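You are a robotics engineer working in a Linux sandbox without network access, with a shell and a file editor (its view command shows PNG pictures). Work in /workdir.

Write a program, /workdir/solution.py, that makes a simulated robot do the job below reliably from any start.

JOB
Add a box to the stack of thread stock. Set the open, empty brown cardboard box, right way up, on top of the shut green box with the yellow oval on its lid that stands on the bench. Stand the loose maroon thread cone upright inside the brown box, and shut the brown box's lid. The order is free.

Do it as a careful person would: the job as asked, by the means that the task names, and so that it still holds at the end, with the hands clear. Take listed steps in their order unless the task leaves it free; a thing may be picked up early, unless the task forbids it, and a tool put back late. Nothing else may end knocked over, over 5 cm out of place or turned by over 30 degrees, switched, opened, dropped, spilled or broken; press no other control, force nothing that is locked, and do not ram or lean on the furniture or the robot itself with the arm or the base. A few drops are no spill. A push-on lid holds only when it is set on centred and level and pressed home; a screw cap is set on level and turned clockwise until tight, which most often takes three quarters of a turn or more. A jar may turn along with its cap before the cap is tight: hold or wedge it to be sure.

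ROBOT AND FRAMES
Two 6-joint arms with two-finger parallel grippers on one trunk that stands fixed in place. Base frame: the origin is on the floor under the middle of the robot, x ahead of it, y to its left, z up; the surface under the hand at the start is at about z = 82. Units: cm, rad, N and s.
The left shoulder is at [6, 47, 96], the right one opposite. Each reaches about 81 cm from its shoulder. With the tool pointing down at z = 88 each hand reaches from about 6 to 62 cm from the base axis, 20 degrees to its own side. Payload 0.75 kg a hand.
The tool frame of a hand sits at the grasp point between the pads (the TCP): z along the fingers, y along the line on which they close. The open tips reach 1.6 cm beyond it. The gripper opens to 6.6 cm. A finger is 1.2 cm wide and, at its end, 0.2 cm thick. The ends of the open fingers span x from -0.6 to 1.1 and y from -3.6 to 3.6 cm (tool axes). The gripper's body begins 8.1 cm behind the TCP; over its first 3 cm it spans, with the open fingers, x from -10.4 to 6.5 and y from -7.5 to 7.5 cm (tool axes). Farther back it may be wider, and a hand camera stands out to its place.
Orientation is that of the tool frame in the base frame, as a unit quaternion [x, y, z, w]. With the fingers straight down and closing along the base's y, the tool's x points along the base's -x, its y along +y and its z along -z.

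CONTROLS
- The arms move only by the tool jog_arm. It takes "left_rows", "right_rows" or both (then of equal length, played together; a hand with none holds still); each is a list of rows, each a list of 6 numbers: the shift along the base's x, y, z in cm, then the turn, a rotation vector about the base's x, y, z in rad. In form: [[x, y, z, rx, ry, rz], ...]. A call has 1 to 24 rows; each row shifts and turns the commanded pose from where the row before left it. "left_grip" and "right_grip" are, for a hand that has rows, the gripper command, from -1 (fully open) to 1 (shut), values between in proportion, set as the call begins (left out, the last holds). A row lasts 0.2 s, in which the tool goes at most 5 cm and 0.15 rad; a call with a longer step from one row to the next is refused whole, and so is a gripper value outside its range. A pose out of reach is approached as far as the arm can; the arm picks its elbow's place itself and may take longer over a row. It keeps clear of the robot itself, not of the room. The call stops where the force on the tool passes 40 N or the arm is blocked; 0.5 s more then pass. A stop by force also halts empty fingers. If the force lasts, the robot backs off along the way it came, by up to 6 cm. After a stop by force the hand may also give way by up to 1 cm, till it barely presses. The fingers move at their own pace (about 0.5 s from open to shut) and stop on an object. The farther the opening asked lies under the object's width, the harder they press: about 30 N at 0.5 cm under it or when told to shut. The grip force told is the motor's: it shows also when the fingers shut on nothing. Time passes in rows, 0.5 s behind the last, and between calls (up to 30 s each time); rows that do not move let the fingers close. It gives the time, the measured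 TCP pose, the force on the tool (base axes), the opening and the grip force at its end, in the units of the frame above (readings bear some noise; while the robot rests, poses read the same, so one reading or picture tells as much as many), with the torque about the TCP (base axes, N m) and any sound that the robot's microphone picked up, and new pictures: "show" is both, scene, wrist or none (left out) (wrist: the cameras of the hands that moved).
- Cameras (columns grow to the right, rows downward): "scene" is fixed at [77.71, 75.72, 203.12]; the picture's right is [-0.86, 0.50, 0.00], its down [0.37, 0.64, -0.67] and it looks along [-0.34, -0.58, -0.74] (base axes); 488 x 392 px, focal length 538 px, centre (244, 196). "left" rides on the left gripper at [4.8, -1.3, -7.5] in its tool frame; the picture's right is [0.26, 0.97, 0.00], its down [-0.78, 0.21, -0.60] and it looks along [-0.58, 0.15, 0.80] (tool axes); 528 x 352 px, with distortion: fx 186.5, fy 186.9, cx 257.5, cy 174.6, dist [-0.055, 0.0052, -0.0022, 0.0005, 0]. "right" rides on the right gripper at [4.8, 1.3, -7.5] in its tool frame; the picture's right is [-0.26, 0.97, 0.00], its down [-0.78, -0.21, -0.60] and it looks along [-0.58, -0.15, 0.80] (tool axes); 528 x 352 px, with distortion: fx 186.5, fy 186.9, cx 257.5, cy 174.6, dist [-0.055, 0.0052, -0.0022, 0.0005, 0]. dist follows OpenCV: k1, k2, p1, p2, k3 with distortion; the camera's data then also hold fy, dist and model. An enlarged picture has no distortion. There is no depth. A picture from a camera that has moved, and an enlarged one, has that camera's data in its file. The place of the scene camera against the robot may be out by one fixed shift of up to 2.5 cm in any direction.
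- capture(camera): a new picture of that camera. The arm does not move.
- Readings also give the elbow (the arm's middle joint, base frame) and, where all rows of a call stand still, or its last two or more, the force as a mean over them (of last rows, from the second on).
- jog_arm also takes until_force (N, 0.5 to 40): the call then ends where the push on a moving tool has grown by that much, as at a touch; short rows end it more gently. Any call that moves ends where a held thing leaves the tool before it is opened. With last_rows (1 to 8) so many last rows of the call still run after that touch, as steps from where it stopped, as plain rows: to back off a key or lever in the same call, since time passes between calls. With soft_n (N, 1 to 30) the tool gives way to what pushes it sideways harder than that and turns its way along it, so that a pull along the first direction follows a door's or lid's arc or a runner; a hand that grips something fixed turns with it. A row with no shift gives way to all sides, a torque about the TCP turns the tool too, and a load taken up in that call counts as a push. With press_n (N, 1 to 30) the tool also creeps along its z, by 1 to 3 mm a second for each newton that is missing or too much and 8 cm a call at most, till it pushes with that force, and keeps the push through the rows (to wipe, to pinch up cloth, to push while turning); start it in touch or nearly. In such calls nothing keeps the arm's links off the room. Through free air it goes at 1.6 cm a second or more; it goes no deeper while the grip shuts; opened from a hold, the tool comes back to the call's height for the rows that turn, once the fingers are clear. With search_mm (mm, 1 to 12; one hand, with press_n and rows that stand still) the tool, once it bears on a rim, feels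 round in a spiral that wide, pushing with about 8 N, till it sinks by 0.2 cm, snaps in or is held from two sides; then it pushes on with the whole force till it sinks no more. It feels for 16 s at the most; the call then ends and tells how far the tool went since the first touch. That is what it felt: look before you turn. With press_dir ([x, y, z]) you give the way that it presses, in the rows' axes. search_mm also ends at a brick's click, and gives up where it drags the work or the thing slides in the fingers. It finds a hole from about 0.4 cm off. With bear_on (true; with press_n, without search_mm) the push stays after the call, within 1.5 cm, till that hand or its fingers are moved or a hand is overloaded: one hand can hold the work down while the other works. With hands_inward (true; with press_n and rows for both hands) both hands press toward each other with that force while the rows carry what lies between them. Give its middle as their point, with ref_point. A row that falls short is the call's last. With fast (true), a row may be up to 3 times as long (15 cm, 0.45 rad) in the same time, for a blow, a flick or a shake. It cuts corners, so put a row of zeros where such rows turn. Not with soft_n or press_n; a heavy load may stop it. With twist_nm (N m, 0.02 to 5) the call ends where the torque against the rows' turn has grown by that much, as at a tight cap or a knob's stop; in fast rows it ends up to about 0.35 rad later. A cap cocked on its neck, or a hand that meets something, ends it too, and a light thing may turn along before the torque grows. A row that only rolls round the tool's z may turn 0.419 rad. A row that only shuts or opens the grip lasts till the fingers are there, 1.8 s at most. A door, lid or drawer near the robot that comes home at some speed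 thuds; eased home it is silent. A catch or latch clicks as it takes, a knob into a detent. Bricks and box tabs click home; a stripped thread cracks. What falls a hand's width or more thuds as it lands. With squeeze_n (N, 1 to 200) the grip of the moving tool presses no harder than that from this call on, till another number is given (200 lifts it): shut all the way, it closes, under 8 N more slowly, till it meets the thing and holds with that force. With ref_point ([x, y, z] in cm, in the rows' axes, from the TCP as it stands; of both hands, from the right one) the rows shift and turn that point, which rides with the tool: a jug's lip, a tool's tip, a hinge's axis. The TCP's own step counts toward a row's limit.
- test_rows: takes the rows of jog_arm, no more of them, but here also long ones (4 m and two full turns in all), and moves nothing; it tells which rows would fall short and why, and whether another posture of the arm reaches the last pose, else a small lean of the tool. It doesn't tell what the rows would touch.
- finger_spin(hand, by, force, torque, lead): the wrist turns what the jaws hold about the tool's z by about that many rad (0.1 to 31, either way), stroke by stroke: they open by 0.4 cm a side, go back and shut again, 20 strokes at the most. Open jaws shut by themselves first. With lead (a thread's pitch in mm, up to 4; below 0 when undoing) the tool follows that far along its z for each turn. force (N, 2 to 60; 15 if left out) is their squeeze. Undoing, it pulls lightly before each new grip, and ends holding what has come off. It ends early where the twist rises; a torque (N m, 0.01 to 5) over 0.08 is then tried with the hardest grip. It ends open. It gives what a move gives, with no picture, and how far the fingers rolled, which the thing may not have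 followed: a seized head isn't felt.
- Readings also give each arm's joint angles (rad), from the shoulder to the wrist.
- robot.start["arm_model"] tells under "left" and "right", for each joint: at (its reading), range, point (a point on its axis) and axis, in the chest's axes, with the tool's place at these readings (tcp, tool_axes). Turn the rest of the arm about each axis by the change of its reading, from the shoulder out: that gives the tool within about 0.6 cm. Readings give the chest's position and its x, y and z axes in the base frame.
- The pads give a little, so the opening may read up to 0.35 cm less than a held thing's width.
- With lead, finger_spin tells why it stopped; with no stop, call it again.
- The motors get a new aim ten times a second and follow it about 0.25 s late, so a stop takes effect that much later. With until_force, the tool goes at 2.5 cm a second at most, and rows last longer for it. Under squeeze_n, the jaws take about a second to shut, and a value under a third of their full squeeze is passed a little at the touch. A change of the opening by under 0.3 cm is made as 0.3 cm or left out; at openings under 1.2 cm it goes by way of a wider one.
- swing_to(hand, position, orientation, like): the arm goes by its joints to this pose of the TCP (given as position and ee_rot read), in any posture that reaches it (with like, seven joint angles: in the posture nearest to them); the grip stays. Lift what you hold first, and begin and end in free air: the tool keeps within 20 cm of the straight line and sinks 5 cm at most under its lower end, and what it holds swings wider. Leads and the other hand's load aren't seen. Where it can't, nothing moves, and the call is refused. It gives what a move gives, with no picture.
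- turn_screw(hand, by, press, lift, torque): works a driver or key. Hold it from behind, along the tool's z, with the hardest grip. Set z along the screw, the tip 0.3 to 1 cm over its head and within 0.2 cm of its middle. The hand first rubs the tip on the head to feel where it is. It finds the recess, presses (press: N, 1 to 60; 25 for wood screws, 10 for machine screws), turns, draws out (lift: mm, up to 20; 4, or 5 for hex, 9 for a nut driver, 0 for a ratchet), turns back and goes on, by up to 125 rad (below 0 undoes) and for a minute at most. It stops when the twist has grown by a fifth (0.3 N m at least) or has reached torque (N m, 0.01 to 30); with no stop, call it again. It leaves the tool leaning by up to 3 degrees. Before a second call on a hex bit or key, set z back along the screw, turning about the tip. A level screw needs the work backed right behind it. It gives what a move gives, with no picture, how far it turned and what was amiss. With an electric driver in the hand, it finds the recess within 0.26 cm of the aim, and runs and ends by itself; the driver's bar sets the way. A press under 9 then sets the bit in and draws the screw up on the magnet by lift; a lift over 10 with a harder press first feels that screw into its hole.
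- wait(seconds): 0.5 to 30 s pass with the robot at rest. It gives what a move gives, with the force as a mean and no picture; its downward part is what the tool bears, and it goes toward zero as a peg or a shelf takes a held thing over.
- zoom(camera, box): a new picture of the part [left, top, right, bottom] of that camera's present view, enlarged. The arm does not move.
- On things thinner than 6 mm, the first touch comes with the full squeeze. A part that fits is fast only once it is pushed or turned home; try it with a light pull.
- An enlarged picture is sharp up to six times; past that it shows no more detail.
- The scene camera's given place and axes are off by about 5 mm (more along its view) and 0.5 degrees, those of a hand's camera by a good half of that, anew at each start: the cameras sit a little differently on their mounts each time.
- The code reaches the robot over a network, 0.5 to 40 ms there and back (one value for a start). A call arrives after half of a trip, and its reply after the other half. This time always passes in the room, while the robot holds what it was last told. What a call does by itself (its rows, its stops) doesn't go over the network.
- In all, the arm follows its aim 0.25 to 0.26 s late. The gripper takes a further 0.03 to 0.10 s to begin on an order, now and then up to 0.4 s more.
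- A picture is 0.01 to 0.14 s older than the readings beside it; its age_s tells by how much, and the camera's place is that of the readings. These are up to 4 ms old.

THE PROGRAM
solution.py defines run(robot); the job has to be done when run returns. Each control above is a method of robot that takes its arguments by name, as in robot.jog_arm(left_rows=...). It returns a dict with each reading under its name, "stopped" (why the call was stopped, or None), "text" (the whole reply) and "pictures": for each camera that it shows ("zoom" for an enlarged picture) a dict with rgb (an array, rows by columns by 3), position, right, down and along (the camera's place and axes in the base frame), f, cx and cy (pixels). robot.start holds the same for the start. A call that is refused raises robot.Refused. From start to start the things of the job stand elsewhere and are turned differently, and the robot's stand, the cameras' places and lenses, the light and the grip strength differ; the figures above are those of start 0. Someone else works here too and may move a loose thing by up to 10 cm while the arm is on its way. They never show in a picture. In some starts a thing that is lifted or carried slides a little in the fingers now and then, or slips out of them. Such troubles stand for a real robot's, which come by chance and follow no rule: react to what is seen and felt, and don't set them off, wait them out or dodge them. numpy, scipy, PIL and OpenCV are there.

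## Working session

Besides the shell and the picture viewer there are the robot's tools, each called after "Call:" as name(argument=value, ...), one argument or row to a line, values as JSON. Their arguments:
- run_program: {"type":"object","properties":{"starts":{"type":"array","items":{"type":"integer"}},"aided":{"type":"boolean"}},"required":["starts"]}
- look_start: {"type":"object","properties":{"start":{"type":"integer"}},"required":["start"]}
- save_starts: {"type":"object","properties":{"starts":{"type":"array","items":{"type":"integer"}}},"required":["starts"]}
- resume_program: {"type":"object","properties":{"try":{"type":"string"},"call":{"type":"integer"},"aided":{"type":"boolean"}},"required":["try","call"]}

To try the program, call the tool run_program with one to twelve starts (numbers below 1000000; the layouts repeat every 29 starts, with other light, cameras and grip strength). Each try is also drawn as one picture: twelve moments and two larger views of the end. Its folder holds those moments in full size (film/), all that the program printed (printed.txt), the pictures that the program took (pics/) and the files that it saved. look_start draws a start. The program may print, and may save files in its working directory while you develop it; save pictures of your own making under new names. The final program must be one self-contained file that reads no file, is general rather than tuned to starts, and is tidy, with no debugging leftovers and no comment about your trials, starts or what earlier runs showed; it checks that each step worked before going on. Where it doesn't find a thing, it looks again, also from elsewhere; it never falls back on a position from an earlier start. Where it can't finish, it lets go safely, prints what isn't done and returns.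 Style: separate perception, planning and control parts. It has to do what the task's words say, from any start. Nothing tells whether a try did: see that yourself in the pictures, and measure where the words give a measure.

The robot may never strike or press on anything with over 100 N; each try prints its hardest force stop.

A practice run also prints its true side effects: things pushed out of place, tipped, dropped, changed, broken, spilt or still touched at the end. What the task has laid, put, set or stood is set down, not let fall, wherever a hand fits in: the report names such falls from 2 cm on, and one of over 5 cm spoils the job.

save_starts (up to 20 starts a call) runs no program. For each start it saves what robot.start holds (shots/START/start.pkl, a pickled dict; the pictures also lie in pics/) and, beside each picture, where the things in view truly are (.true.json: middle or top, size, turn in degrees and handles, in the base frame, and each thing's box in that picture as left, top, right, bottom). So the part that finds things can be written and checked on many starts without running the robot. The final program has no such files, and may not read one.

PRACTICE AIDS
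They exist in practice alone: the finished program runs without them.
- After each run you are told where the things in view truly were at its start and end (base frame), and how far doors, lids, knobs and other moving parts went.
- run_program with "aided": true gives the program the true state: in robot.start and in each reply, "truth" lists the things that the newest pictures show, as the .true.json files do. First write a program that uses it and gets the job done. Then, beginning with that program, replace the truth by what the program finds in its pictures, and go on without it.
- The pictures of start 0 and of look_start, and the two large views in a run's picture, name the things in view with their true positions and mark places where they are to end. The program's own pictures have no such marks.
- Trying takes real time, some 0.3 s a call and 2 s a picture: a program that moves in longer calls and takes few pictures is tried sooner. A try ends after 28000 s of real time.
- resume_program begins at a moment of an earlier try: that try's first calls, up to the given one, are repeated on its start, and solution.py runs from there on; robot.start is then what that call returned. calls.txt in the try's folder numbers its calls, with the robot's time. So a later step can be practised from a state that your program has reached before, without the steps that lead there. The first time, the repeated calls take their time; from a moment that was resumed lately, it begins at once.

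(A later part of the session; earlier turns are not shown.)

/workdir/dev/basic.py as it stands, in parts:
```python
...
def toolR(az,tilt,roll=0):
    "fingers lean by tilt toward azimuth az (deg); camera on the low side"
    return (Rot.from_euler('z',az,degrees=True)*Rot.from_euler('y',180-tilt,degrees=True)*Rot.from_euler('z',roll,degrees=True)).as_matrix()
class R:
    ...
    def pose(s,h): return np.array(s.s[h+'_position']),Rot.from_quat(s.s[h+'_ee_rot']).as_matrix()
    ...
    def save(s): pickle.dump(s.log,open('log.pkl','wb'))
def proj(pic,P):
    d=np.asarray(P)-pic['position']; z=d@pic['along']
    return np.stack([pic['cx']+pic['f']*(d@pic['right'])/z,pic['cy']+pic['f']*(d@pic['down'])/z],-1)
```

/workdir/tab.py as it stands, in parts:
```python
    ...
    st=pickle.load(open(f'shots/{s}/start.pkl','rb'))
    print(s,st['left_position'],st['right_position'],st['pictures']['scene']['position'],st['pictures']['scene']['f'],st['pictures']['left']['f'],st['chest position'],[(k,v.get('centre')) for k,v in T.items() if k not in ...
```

```bash
cd /workdir; cat runs/004_start1/printed.txt | cut -c1-200; cat runs/004_start1/calls.txt | head -12
cat > dev/mont.py <<'E'
import sys,numpy as np
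from PIL import Image,ImageDraw
def montage(ims,out,cols=4,labels=None,scale=1):
    ims=[Image.fromarray(i) if isinstance(i,np.ndarray) else (Image.open(i).convert('RGB') if isinstance(i,str) else i) for i in ims]
    if scale!=1: ims=[i.resize((int(i.width*scale),int(i.height*scale)),Image.LANCZOS) for i in ims]
    w=max(i.width for i in ims);h=max(i.height for i in ims)
    W=Image.new('RGB',(w*min(cols,len(ims)),h*((len(ims)+cols-1)//cols)))
    d=ImageDraw.Draw(W)
    for k,i in enumerate(ims):
        W.paste(i,(k%cols*w,k//cols*h))
        if labels: d.text((k%cols*w+3,k//cols*h+3),str(labels[k]),fill=(255,255,0))
    W.save(out)
E
python3 -c "
import sys;sys.path.insert(0,'dev')
from mont import *
import pickle
L=pickle.load(open('runs/004_start1/log.pkl','rb'))
montage([l['pic']['rgb'] for l in L if l['tag']=='z']+[l['pic']['rgb'] for l in L if l['tag']=='zs'][:4],'pics/z.png')
"
```

```text
right it 0 target [ 30. -22. 118.] err [-0.12 -0.18  0.43] [0.2 0.3 0.1] F [-0.9, 1.6, 6.0] q [0.347, -0.335, 0.0, 1.777, 0.89, 1.377, -1.255]
right it 1 target [ 30. -22. 118.] err [-0.06 -0.16  0.08] [-0.   0.4  0.4] F [0.3, -1.2, 6.7] q [0.347, -0.332, 0.0, 1.785, 0.892, 1.374, -1.267]
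left it 0 target [ 30.   8. 112.] err [ 0.06 -0.35 -0.81] [ 0.7  0.5 -0.1] F [14.7, -25.9, 14.4] q [1.021, 0.45, 0.0, 0.752, 0.002, 1.955, 1.019]
left it 1 target [ 30.   8. 112.] err [ 0.1   0.05 -0.36] [ 0.5  0.5 -0.1] F [2.3, -4.6, -4.7] q [1.016, 0.438, 0.0, 0.757, 0.003, 1.958, 1.014]
left it 0 target [ 30.   8. 112.] err [ 0.13  0.16 -0.01] [0.2 0.  0. ] F [6.0, -8.0, -1.0] q [1.016, 0.431, 0.0, 0.756, -0.002, 1.957, 1.014]
left it 1 target [ 30.   8. 112.] err [ 0.09 -0.01  0.16] [-0.5 -0.5  0.1] F [8.4, -11.2, 2.1] q [1.019, 0.429, 0.0, 0.754, -0.002, 1.95, 1.019]
left it 0 target [ 30.   8. 112.] err [-0.47  0.36  1.59] [-0.4  2.8  0.2] F [-13.5, 20.0, -15.0] q [1.004, 0.466, 0.0, 0.641, 0.051, 2.054, -0.541]
left it 1 target [ 30.   8. 112.] err [ 0.38 -0.3  -1.42] [ 1.4  1.2 -0.2] F [17.0, -26.4, 14.8] q [1.014, 0.464, 0.0, 0.752, 0.005, 1.958, -0.559]
left it 0 target [ 30.   8. 112.] err [ 0.   -0.01 -0.04] [ 0.  -0.3 -0.2] F [10.7, -14.4, 7.0] q [1.021, 0.429, 0.0, 0.761, -0.007, 1.95, -0.555]
left it 0 target [ 30.   8. 112.] err [-0.46  0.31  1.47] [-1.   2.1  0.4] F [-15.2, 21.7, -18.0] q [1.005, 0.445, 0.0, 0.679, 0.045, 2.021, -1.934]
left it 1 target [ 30.   8. 112.] err [ 0.2  -0.18 -0.26] [ 0.2  0.4 -0. ] F [9.2, -12.1, 11.8] q [1.016, 0.449, 0.0, 0.738, 0.002, 1.962, -1.95]
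left it 0 target [ 30.   8. 112.] err [ 0.09 -0.24 -0.76] [ 0.9  0.5 -0.2] F [13.6, -20.6, 15.1] q [1.019, 0.449, 0.0, 0.756, 0.002, 1.955, -1.953]
left it 1 target [ 30.   8. 112.] err [ 0.12 -0.18 -0.62] [ 0.7  0.4 -0. ] F [9.9, -14.2, 4.8] q [1.019, 0.445, 0.0, 0.756, 0.0, 1.953, -1.948]
left it 0 target [ 30.   8. 112.] err [-0.43  0.57  1.65] [ 3.5 -0.4 -0.5] F [-3.2, 3.9, -0.5] q [1.037, 0.497, 0.0, 0.586, -0.042, 2.107, 0.311]
left it 1 target [ 30.   8. 112.] err [ 0.3  -0.54 -1.46] [1.8 0.7 0.2] F [15.2, -26.1, 14.4] q [1.023, 0.473, 0.0, 0.74, -0.007, 1.962, 0.326]
left it 0 target [ 30.   8. 112.] err [-0.29  0.65  1.56] [ 3.1 -0.8  0.2] F [-9.8, 15.7, -11.1] q [1.033, 0.482, 0.0, 0.616, -0.045, 2.082, 2.587]
left it 1 target [ 30.   8. 112.] err [ 0.28 -0.51 -1.64] [ 1.7  0.9 -0.1] F [15.8, -26.6, 13.5] q [1.021, 0.468, 0.0, 0.756, -0.002, 1.951, 2.588]
left it 0 target [ 30.   8. 112.] err [ 0.02 -0.1  -0.31] [0.5 0.3 0. ] F [2.4, -4.9, -4.4] q [1.019, 0.442, 0.0, 0.75, 0.0, 1.958, 2.59]
left it 1 target [ 30.   8. 112.] err [-0.03 -0.01  0.03] [0.2 0.2 0. ] F [1.0, -2.3, -6.4] q [1.019, 0.438, 0.0, 0.745, 0.002, 1.963, 2.59]
1 3.5 s jog_arm
2 4.2 s jog_arm
3 5.2 s jog_arm
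4 6.0 s jog_arm
5 6.9 s jog_arm
6 6.9 s capture
7 6.9 s zoom
8 6.9 s zoom
9 8.2 s jog_arm
10 9.0 s jog_arm
11 9.9 s jog_arm
12 9.9 s capture
```

View /workdir/pics/z.png

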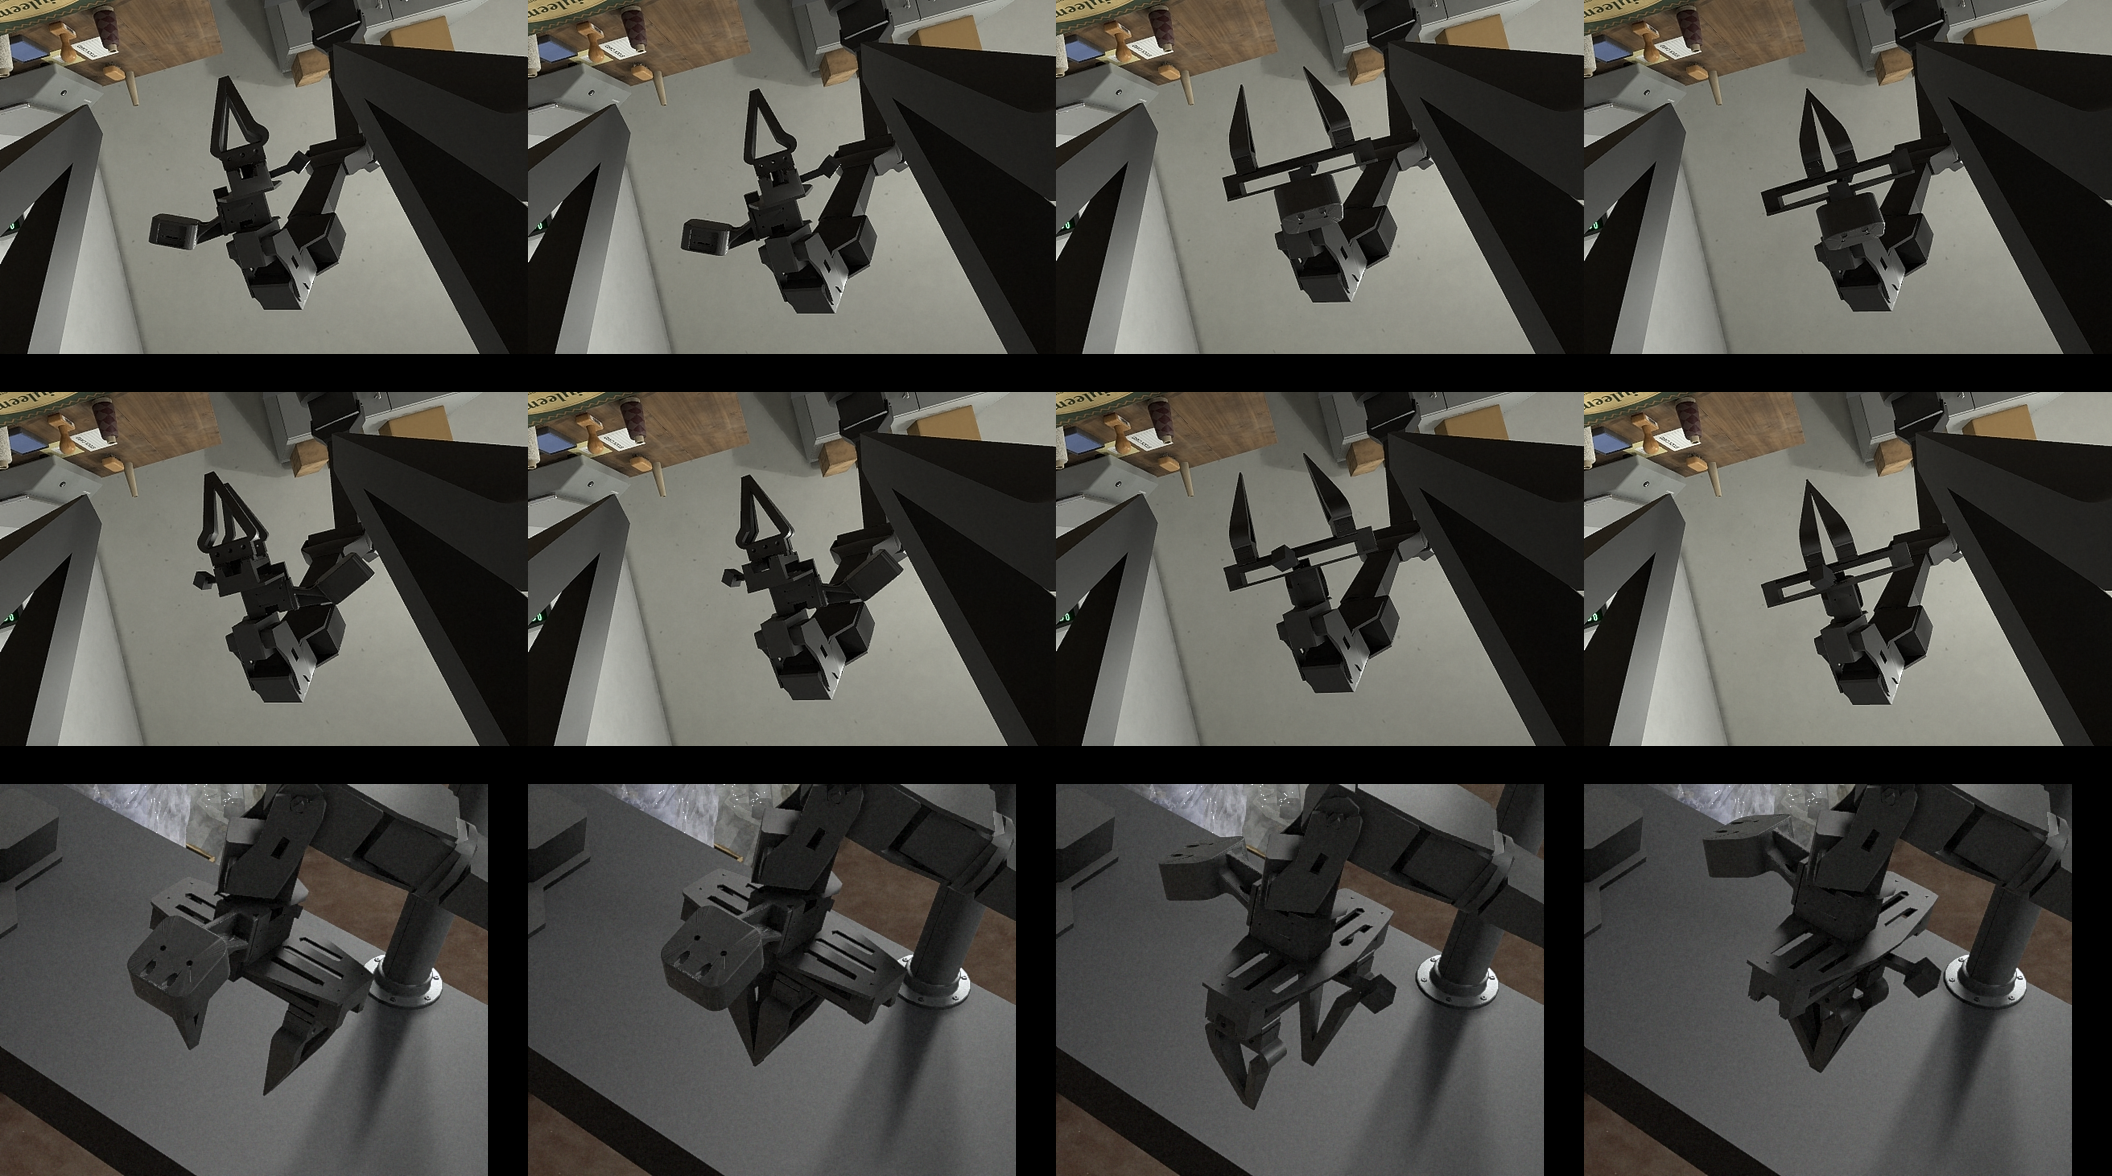

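```bash
cd /workdir; cat > solution.py <<'E'
import sys; sys.path.insert(0,'/workdir/dev')
from basic import *
def run(robot):
    a=R(robot)
    h='left'
    cmd=list(a.pose(h))
    def mv(p,Rm,step=2.5,astep=0.12,waits=3):
        p=np.array(p,float)
        d=p-cmd[0]; w=Rot.from_matrix(Rm@cmd[1].T).as_rotvec()
        n=int(max(1,np.ceil(np.linalg.norm(d)/step),np.ceil(np.linalg.norm(w)/astep)))
        rows=[list(map(float,np.r_[d,w]/n))]*n
        for i in range(0,n,24):
            a.s=robot.jog_arm(left_rows=rows[i:i+24])
        cmd[:]=p,Rm
        wr=p-20*Rm[:,2]-[6,47,96]
        print('move',p,'n',n,'reach %.1f'%np.linalg.norm(wr),a.s['stopped'])
        for k in range(waits):
            p1,R1=a.pose(h)
            print('   t',a.s['clock'],(p1-p).round(2),np.degrees(Rot.from_matrix(R1@Rm.T).as_rotvec()).round(1),a.s[h+'_force'])
            a.s=robot.wait(seconds=0.5)
    mv([30,8,112],toolR(0,0))
    mv([30,8,112],toolR(0,0,90))
    mv([30,8,112],toolR(0,0,0),astep=0.05)
    mv([35,25,112],toolR(0,0,0))
    mv([35,25,112],toolR(0,0,90))
    mv([40,10,112],toolR(-30,35,0))
    mv([45,5,112],toolR(-30,35,0))
    mv([45,5,102],toolR(-30,35,0),step=1)
    mv([45,5,101],toolR(-30,35,0),step=1)
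    mv([45,5,100.5],toolR(-30,35,0),step=1)
    mv([45.5,5,100.5],toolR(-30,35,0),step=1)
    mv([45,5,100.5],toolR(-30,35,0),step=1)
    mv([45,5.3,100.5],toolR(-30,35,0),step=1)
    mv([45,5,112],toolR(-30,35,0),step=1)
    mv([40,30,105],toolR(-30,35,0),step=4)
    mv([40,30,95],toolR(-30,35,0),step=1)
    mv([40.3,30,95],toolR(-30,35,0),step=1)
    mv([40.3,30.3,95],toolR(-30,35,0),step=1)
    mv([40.3,30.3,95.3],toolR(-30,35,0),step=1)
    mv([40,30,95],toolR(-30,35,0),step=1)
E
```

```text
(no output)
```

Call:
run_program(
  starts=[0],
  aided=true,
)

```text
start 0: the program ran to its end; ended at 101 s after 81 calls; force stops 0; side effects: none; picture: runs/005_start0/film.png
truly, at the start (base frame, cm): old empty box middle [48.6, -29.2, 86.8], turned 114.0 degrees; top of the Tajuleem box of red thread top [45.0, 5.0, 93.8], turned -90.0 degrees; thread cone middle [37.8, 23.2, 86.4], turned 59.0 degrees; heap box top [48.6, -29.2, 82.3], turned 114.0 degrees; lid middle [52.0, -36.6, 98.0], turned to 110.0 degrees (shut 0.0, open 130.0); rubber stamp middle [56.0, 38.0, 85.9], turned -90.0 degrees; index card middle [55.5, 53.5, 82.1], turned -90.0 degrees
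truly, at the end (base frame, cm): old empty box middle [48.6, -29.2, 86.8], turned 114.0 degrees; top of the Tajuleem box of red thread top [45.0, 5.0, 93.8], turned -90.0 degrees; thread cone middle [37.8, 23.2, 86.4], turned 59.0 degrees; heap box top [48.6, -29.2, 82.3], turned 114.0 degrees; lid middle [52.0, -36.6, 98.0], turned to 110.0 degrees (shut 0.0, open 130.0); rubber stamp middle [56.0, 38.0, 85.9], turned -90.0 degrees; thread cone middle [64.0, 27.0, 87.4], turned 20.0 degrees; lid middle [45.0, 4.4, 93.6], turned to -0.0 degrees (shut 0.0, open 130.0); Tajuleem box of red thread middle [45.0, 5.0, 87.7], turned -90.0 degrees; index card middle [55.5, 53.5, 82.1], turned -90.0 degrees; ink pad middle [71.0, 41.0, 82.8], turned -90.0 degrees; thread cone middle [72.0, 20.0, 87.4], turned -80.0 degrees; sample drawer middle [44.6, 6.0, 70.2], slid to 0.0 (shut 0.0, open 32.0); supplies drawer middle [44.6, 55.0, 70.2], slid to 0.0 (shut 0.0, open 32.0); fresh shade label middle [64.5, 53.5, 82.2], turned -90.0 degrees; label backing card middle [64.5, 53.5, 82.1], turned -180.0 degrees
truly, parts that move: lid turns from 0 (shut) to 130 (open) degrees: 110 at the start, 110 to 110 on the way, 110 at the end; lid turns from 0 (shut) to 130 (open) degrees: 110 at the start, 110 to 110 on the way, 110 at the end; lid turns from 0 (shut) to 130 (open) degrees: -0 at the start, -0 to -0 on the way, -0 at the end; sample drawer slides from 0 (shut) to 320 (open) mm: 0 at the start, 0 to 0 on the way, 0 at the end; supplies drawer slides from 0 (shut) to 320 (open) mm: 0 at the start, 0 to 0 on the way, 0 at the end
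1] [9.2, -10.6, 3.0]
   t 55.9 [-0.15 -0.02 -1.63] [ 1.2  0.7 -0.1] [8.8, -9.7, 3.3]
   t 56.9 [-0.16 -0.01 -1.64] [ 1.2  0.7 -0.1] [7.7, -10.1, 2.8]
move [ 45.5   5.  100.5] n 1 reach 51.2 None
   t 58.6 [-0.43  0.07 -1.44] [1.  0.4 0. ] [-7.3, 7.9, -4.7]
   t 59.6 [-0.41  0.05 -1.39] [1.  0.4 0. ] [-6.8, 8.0, -3.2]
   t 60.6 [-0.39  0.05 -1.37] [0.9 0.3 0. ] [-5.8, 7.6, -4.1]
move [ 45.    5.  100.5] n 1 reach 51.0 None
   t 62.4 [ 0.01 -0.02 -1.39] [0.9 0.4 0.1] [8.4, -9.2, 2.2]
   t 63.4 [-0.01 -0.01 -1.41] [0.9 0.4 0.1] [6.9, -8.0, 3.0]
   t 64.4 [-0.02 -0.01 -1.42] [1.  0.4 0. ] [7.4, -8.2, 3.1]
move [ 45.    5.3 100.5] n 1 reach 50.7 None
   t 66.1 [-0.12 -0.19 -1.72] [ 1.3  0.7 -0. ] [9.7, -13.3, 1.9]
   t 67.1 [-0.16 -0.12 -1.84] [ 1.3  0.8 -0. ] [9.9, -13.1, 3.0]
   t 68.1 [-0.16 -0.11 -1.85] [ 1.3  0.8 -0. ] [9.2, -11.7, 1.9]
move [ 45.   5. 112.] n 12 reach 56.6 None
   t 72.1 [ 0.    0.11 -0.47] [ 0.3 -0.1  0.3] [-12.7, 16.4, -10.9]
   t 73.1 [-0.01  0.07 -0.33] [ 0.3 -0.1  0.3] [-12.5, 16.2, -10.6]
   t 74.1 [-0.01  0.06 -0.32] [ 0.2 -0.2  0.3] [-12.1, 15.3, -8.7]
move [ 40.  30. 105.] n 7 reach 36.7 None
   t 77.0 [ 0.14 -0.36 -0.88] [ 0.6  0.9 -0.1] [10.5, -5.6, 4.0]
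   t 78.0 [ 0.09 -0.25 -0.99] [ 0.5  1.  -0.1] [10.2, -6.5, 4.8]
   t 79.0 [ 0.08 -0.24 -0.99] [ 0.5  1.  -0.1] [11.2, -7.4, 4.0]
move [40. 30. 95.] n 10 reach 30.7 None
   t 82.6 [-0.11  0.05  0.38] [-0.3 -0.4  0. ] [1.0, -1.2, 7.5]
   t 83.6 [-0.09  0.04  0.26] [-0.3 -0.5  0.1] [-0.5, -0.5, 6.8]
   t 84.6 [-0.11  0.05  0.23] [-0.3 -0.4  0. ] [-0.7, -0.5, 6.1]
move [40.3 30.  95. ] n 1 reach 30.9 None
   t 86.3 [-0.44  0.06 -0.12] [ 0.  -0.1 -0.1] [-7.7, 1.7, 1.8]
   t 87.3 [-0.42  0.06 -0.11] [ 0.  -0.1 -0.1] [-7.9, 2.4, 2.5]
   t 88.3 [-0.4   0.06 -0.1 ] [ 0.  -0.1 -0.1] [-7.0, 1.3, 2.1]
move [40.3 30.3 95. ] n 1 reach 30.8 None
   t 90.1 [-0.29 -0.1  -0.05] [-0.1 -0.2 -0.2] [-2.3, -0.3, 2.5]
   t 91.1 [-0.27 -0.05 -0.05] [-0.  -0.2 -0.1] [-2.1, -0.2, 1.7]
   t 92.1 [-0.27 -0.03 -0.07] [-0.  -0.2 -0.1] [-2.5, -0.6, 2.3]
move [40.3 30.3 95.3] n 1 reach 31.0 None
   t 93.8 [-0.34  0.   -0.44] [ 0.1  0.2 -0.2] [-4.8, 0.5, -4.0]
   t 94.8 [-0.35  0.01 -0.43] [ 0.1  0.2 -0.2] [-3.6, 0.8, -5.0]
   t 95.9 [-0.33  0.01 -0.41] [ 0.1  0.2 -0.2] [-3.5, 0.2, -4.1]
move [40. 30. 95.] n 1 reach 30.7 None
   t 97.6 [-0.1   0.09 -0.05] [0.  0.2 0.1] [5.2, 0.1, 4.2]
   t 98.6 [-0.14  0.05 -0.1 ] [-0.   0.1  0.1] [4.9, -0.9, 4.1]
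   t 99.6 [-0.16  0.03 -0.13] [-0.   0.1  0.1] [4.6, 0.3, 4.3]
```

```bash
cd /workdir; cat $(ls -d runs/*/ | tail -1)printed.txt
```

```text
move [ 30.   8. 112.] n 16 reach 58.2 None
   t 3.7 [-0.03 -0.02 -0.28] [ 0.5 -0.3  0.1] [-11.5, 18.0, -13.4]
   t 4.8 [ 0.01 -0.1  -0.26] [ 0.5 -0.3  0.1] [-12.2, 20.5, -14.3]
   t 5.8 [ 0.01 -0.11 -0.25] [ 0.5 -0.3  0.1] [-10.5, 17.8, -13.0]
move [ 30.   8. 112.] n 14 reach 58.2 None
   t 10.1 [ 0.03 -0.14 -0.58] [0.2 0.5 0.5] [-9.3, 15.1, -11.8]
   t 11.1 [ 0.03 -0.14 -0.57] [0.2 0.5 0.3] [-7.5, 11.6, -8.4]
   t 12.1 [ 0.03 -0.15 -0.56] [0.2 0.5 0.3] [-6.7, 10.9, -7.7]
move [ 30.   8. 112.] n 32 reach 58.2 None
   t 20.6 [ 0.1  -0.13 -0.45] [ 0.6 -0.3 -0.2] [-0.4, 1.6, 0.3]
   t 21.6 [ 0.1  -0.13 -0.46] [ 0.6 -0.3 -0.2] [-0.6, 1.4, 0.0]
   t 22.6 [ 0.1  -0.14 -0.47] [ 0.6 -0.3 -0.2] [-1.1, 1.8, 0.7]
move [ 35.  25. 112.] n 8 reach 51.2 None
   t 25.7 [ 0.11 -0.56 -0.83] [ 1.1  0.8 -0.1] [13.2, -10.7, 8.8]
   t 26.7 [ 0.12 -0.49 -0.85] [ 1.1  0.8 -0.1] [13.7, -11.7, 8.9]
   t 27.8 [ 0.12 -0.48 -0.85] [ 1.1  0.8 -0.1] [11.9, -10.9, 7.4]
move [ 35.  25. 112.] n 14 reach 51.2 None
   t 32.1 [ 0.16 -0.23 -0.86] [0.5 1.6 0.2] [3.2, -3.5, 0.5]
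   t 33.1 [ 0.16 -0.23 -0.85] [0.5 1.5 0.2] [3.9, -2.7, 0.7]
   t 34.1 [ 0.16 -0.23 -0.84] [0.4 1.5 0.2] [3.7, -3.1, 1.1]
move [ 40.  10. 112.] n 10 reach 51.0 None
   t 37.6 [-0.23  0.15 -0.62] [ 0.5  0.6 -0.3] [-9.3, 12.3, -7.2]
   t 38.6 [-0.19  0.08 -0.58] [ 0.5  0.4 -0.3] [-8.4, 11.1, -5.3]
   t 39.6 [-0.19  0.05 -0.56] [ 0.5  0.4 -0.3] [-7.5, 11.2, -5.1]
move [ 45.   5. 112.] n 3 reach 56.6 None
   t 41.8 [-0.23 -0.12 -0.53] [ 0.2  0.1 -0.3] [-12.9, 16.3, -10.4]
   t 42.8 [-0.13 -0.21 -0.45] [ 0.1  0.1 -0.4] [-13.6, 16.5, -10.0]
   t 43.8 [-0.12 -0.21 -0.44] [ 0.1  0.  -0.3] [-12.8, 15.4, -10.0]
move [ 45.   5. 102.] n 10 reach 51.6 None
   t 47.3 [-0.01 -0.12 -1.97] [1.4 0.9 0.1] [10.7, -12.9, 2.8]
   t 48.4 [-0.01 -0.13 -1.96] [ 1.3  0.8 -0. ] [8.5, -12.0, 2.4]
   t 49.4 [-0.02 -0.12 -1.96] [ 1.3  0.8 -0. ] [9.0, -11.0, 2.6]
move [ 45.   5. 101.] n 1 reach 51.2 None
   t 51.1 [-0.08 -0.06 -1.73] [1.3 0.7 0.1] [9.8, -11.9, 3.0]
   t 52.1 [-0.09 -0.06 -1.73] [ 1.2  0.7 -0.1] [8.3, -10.1, 2.6]
   t 53.1 [-0.09 -0.06 -1.73] [ 1.2  0.7 -0.1] [7.5, -10.1, 0.9]
move [ 45.    5.  100.5] n 1 reach 51.0 None
   t 54.9 [-0.15 -0.03 -1.61] [ 1.2  0.7 -0.1] [9.2, -10.6, 3.0]
   t 55.9 [-0.15 -0.02 -1.63] [ 1.2  0.7 -0.1] [8.8, -9.7, 3.3]
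   t 56.9 [-0.16 -0.01 -1.64] [ 1.2  0.7 -0.1] [7.7, -10.1, 2.8]
move [ 45.5   5.  100.5] n 1 reach 51.2 None
   t 58.6 [-0.43  0.07 -1.44] [1.  0.4 0. ] [-7.3, 7.9, -4.7]
   t 59.6 [-0.41  0.05 -1.39] [1.  0.4 0. ] [-6.8, 8.0, -3.2]
   t 60.6 [-0.39  0.05 -1.37] [0.9 0.3 0. ] [-5.8, 7.6, -4.1]
move [ 45.    5.  100.5] n 1 reach 51.0 None
   t 62.4 [ 0.01 -0.02 -1.39] [0.9 0.4 0.1] [8.4, -9.2, 2.2]
   t 63.4 [-0.01 -0.01 -1.41] [0.9 0.4 0.1] [6.9, -8.0, 3.0]
   t 64.4 [-0.02 -0.01 -1.42] [1.  0.4 0. ] [7.4, -8.2, 3.1]
move [ 45.    5.3 100.5] n 1 reach 50.7 None
   t 66.1 [-0.12 -0.19 -1.72] [ 1.3  0.7 -0. ] [9.7, -13.3, 1.9]
   t 67.1 [-0.16 -0.12 -1.84] [ 1.3  0.8 -0. ] [9.9, -13.1, 3.0]
   t 68.1 [-0.16 -0.11 -1.85] [ 1.3  0.8 -0. ] [9.2, -11.7, 1.9]
move [ 45.   5. 112.] n 12 reach 56.6 None
   t 72.1 [ 0.    0.11 -0.47] [ 0.3 -0.1  0.3] [-12.7, 16.4, -10.9]
   t 73.1 [-0.01  0.07 -0.33] [ 0.3 -0.1  0.3] [-12.5, 16.2, -10.6]
   t 74.1 [-0.01  0.06 -0.32] [ 0.2 -0.2  0.3] [-12.1, 15.3, -8.7]
move [ 40.  30. 105.] n 7 reach 36.7 None
   t 77.0 [ 0.14 -0.36 -0.88] [ 0.6  0.9 -0.1] [10.5, -5.6, 4.0]
   t 78.0 [ 0.09 -0.25 -0.99] [ 0.5  1.  -0.1] [10.2, -6.5, 4.8]
   t 79.0 [ 0.08 -0.24 -0.99] [ 0.5  1.  -0.1] [11.2, -7.4, 4.0]
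move [40. 30. 95.] n 10 reach 30.7 None
   t 82.6 [-0.11  0.05  0.38] [-0.3 -0.4  0. ] [1.0, -1.2, 7.5]
   t 83.6 [-0.09  0.04  0.26] [-0.3 -0.5  0.1] [-0.5, -0.5, 6.8]
   t 84.6 [-0.11  0.05  0.23] [-0.3 -0.4  0. ] [-0.7, -0.5, 6.1]
move [40.3 30.  95. ] n 1 reach 30.9 None
   t 86.3 [-0.44  0.06 -0.12] [ 0.  -0.1 -0.1] [-7.7, 1.7, 1.8]
   t 87.3 [-0.42  0.06 -0.11] [ 0.  -0.1 -0.1] [-7.9, 2.4, 2.5]
   t 88.3 [-0.4   0.06 -0.1 ] [ 0.  -0.1 -0.1] [-7.0, 1.3, 2.1]
move [40.3 30.3 95. ] n 1 reach 30.8 None
   t 90.1 [-0.29 -0.1  -0.05] [-0.1 -0.2 -0.2] [-2.3, -0.3, 2.5]
   t 91.1 [-0.27 -0.05 -0.05] [-0.  -0.2 -0.1] [-2.1, -0.2, 1.7]
   t 92.1 [-0.27 -0.03 -0.07] [-0.  -0.2 -0.1] [-2.5, -0.6, 2.3]
move [40.3 30.3 95.3] n 1 reach 31.0 None
   t 93.8 [-0.34  0.   -0.44] [ 0.1  0.2 -0.2] [-4.8, 0.5, -4.0]
   t 94.8 [-0.35  0.01 -0.43] [ 0.1  0.2 -0.2] [-3.6, 0.8, -5.0]
   t 95.9 [-0.33  0.01 -0.41] [ 0.1  0.2 -0.2] [-3.5, 0.2, -4.1]
move [40. 30. 95.] n 1 reach 30.7 None
   t 97.6 [-0.1   0.09 -0.05] [0.  0.2 0.1] [5.2, 0.1, 4.2]
   t 98.6 [-0.14  0.05 -0.1 ] [-0.   0.1  0.1] [4.9, -0.9, 4.1]
   t 99.6 [-0.16  0.03 -0.13] [-0.   0.1  0.1] [4.6, 0.3, 4.3]
```

```bash
cd /workdir; python3 -c "
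import sys;sys.path.insert(0,'dev')
from mont import *
import pickle
S=[1,2,4,6,12,13,17,19,22,24,32,39]
montage([pickle.load(open(f'shots/{s}/start.pkl','rb'))['pictures']['right']['rgb'] for s in S],'pics/z.png',labels=S)
montage([pickle.load(open(f'shots/{s}/start.pkl','rb'))['pictures']['left']['rgb'] for s in S],'pics/z2.png',labels=S)
"
```

```text
(no output)
```

View /workdir/pics/z.png

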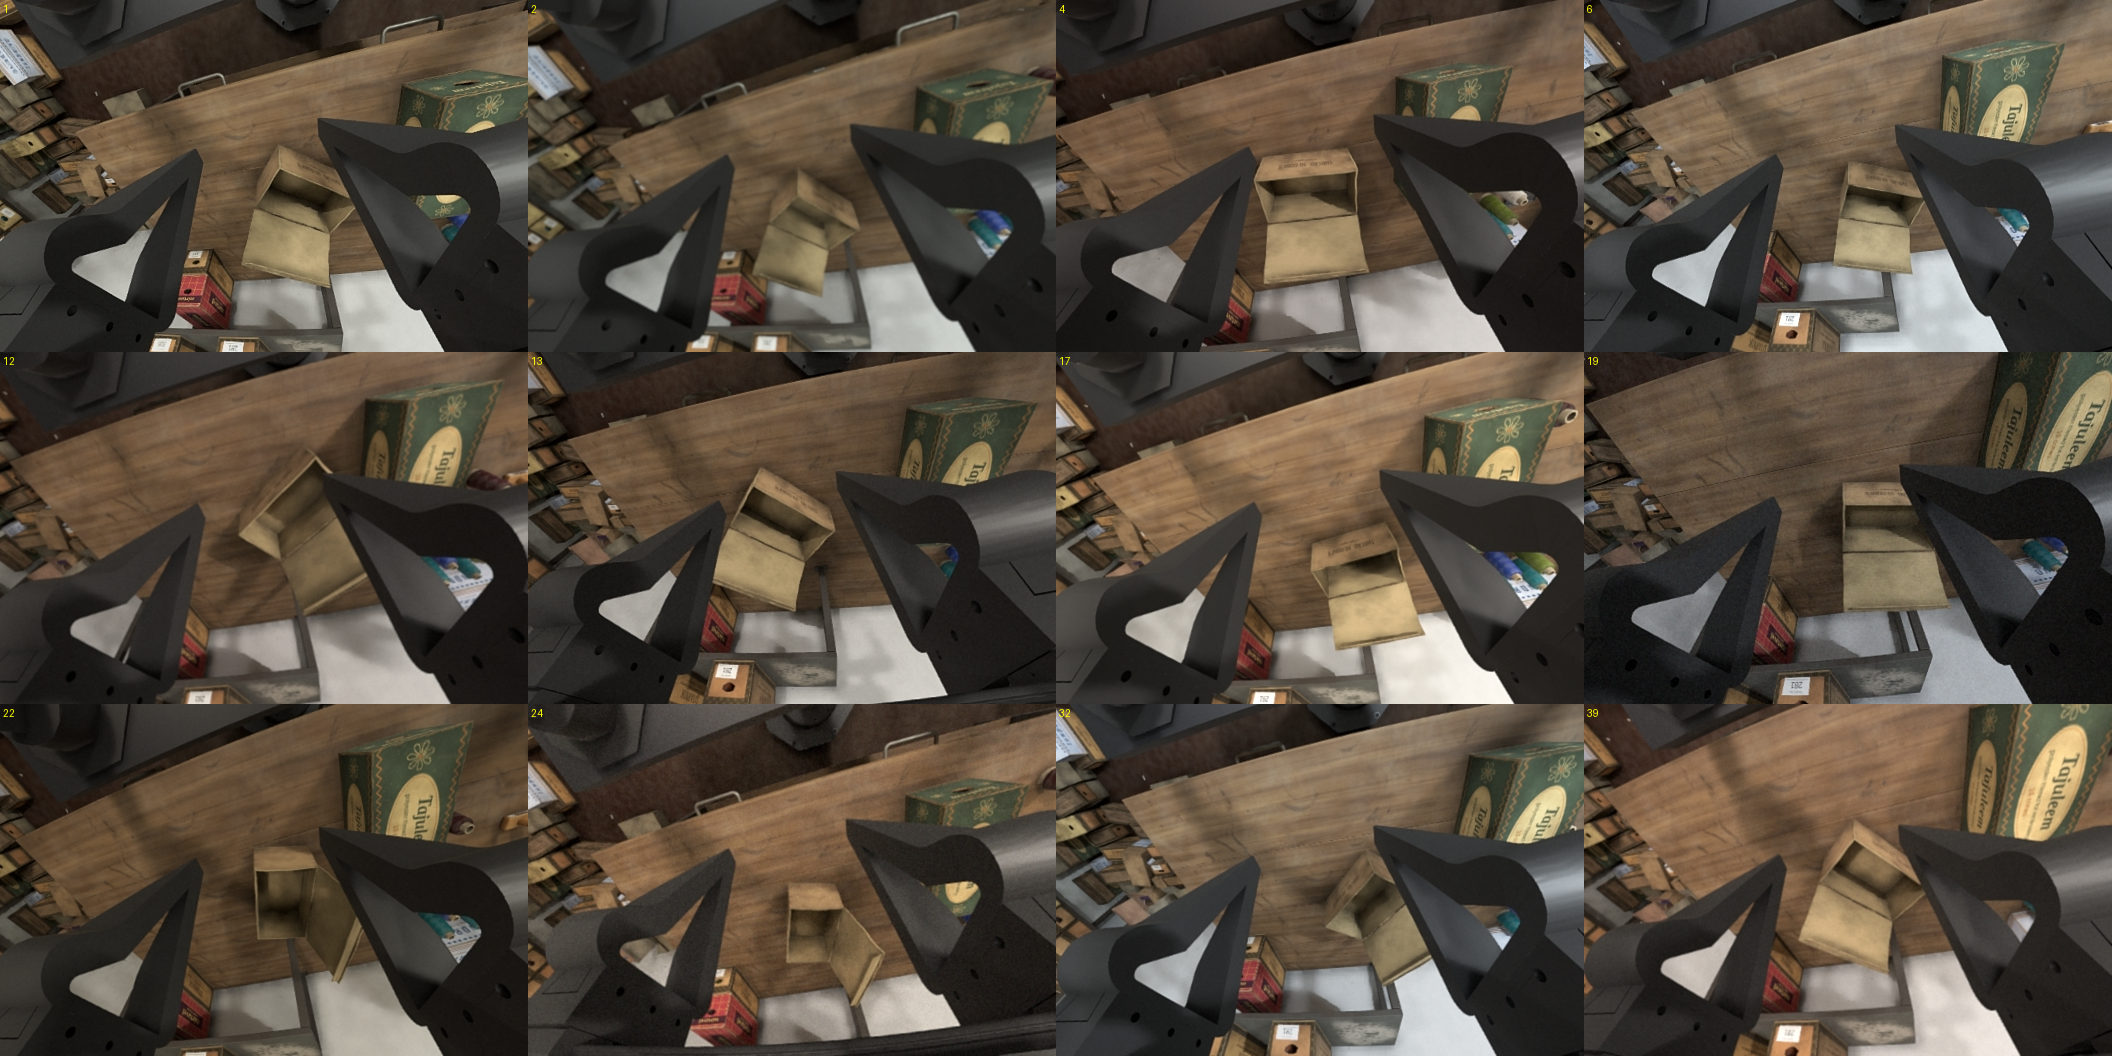

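View /workdir/pics/z2.png

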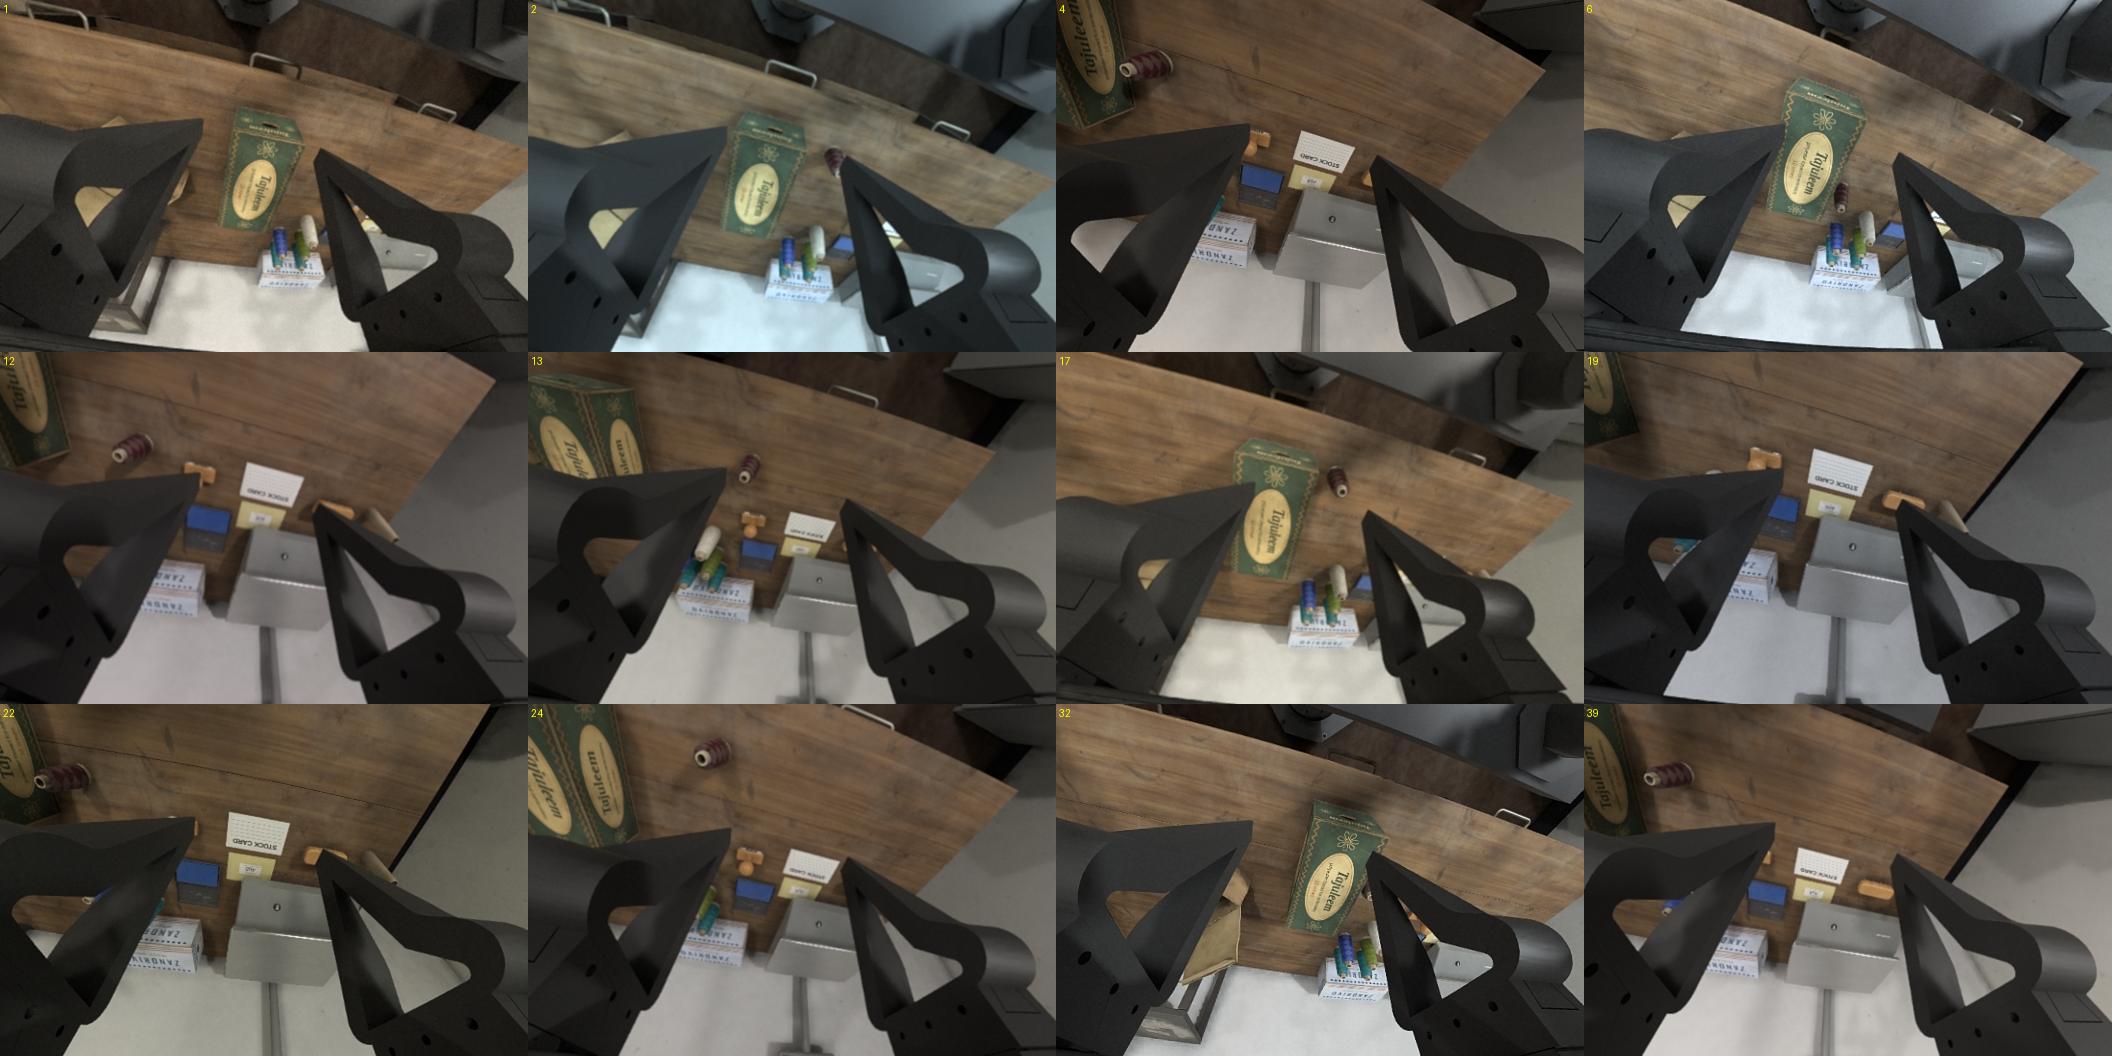

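```bash
cd /workdir; cat > dev/g1.py <<'E'
import sys;sys.path.insert(0,'/workdir/dev')
from mont import *
from basic import *
import pickle,cv2
L=pickle.load(open('runs/004_start1/log.pkl','rb'))
Z=[l for l in L if l['tag']=='z']
ims=[]
for l in [Z[0],Z[2],Z[6],Z[7]]:
    pic=l['pic'];st=l['state']
    p=np.array(st['left_position']);Rm=Rot.from_quat(st['left_ee_rot']).as_matrix()
    # rectify onto the tool plane facing the camera
    v=Rm.T@pic['along']
    ax=1 if abs(v[0])>abs(v[1]) else 0
    a,z=np.meshgrid(np.arange(-14,14,0.033),np.arange(-26,6,0.033))
    P=np.zeros(a.shape+(3,));P[...,ax]=a;P[...,2]=z
    uv=proj(pic,P@Rm.T+p).astype(np.float32)
    im=cv2.remap(pic['rgb'],uv[...,0],uv[...,1],cv2.INTER_CUBIC)
    im=(255*(im/255.)**0.55).astype(np.uint8)
    for x in range(-14,14,2): cv2.line(im,(int((x+14)/0.033),0),(int((x+14)/0.033),2000),(255,255,0) if x else (255,0,0),1); cv2.putText(im,str(x),(int((x+14)/0.033)+2,12),0,0.45,(255,0,0))
    for x in range(-26,6,2): cv2.line(im,(0,int((x+26)/0.033)),(2000,int((x+26)/0.033)),(255,255,0) if x else (255,0,0),1); cv2.putText(im,str(x),(2,int((x+26)/0.033)-2),0,0.45,(255,0,0))
    ims.append(im)
montage(ims,'pics/z.png',cols=2)
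E
python3 dev/g1.py
```

```text
(no output)
```

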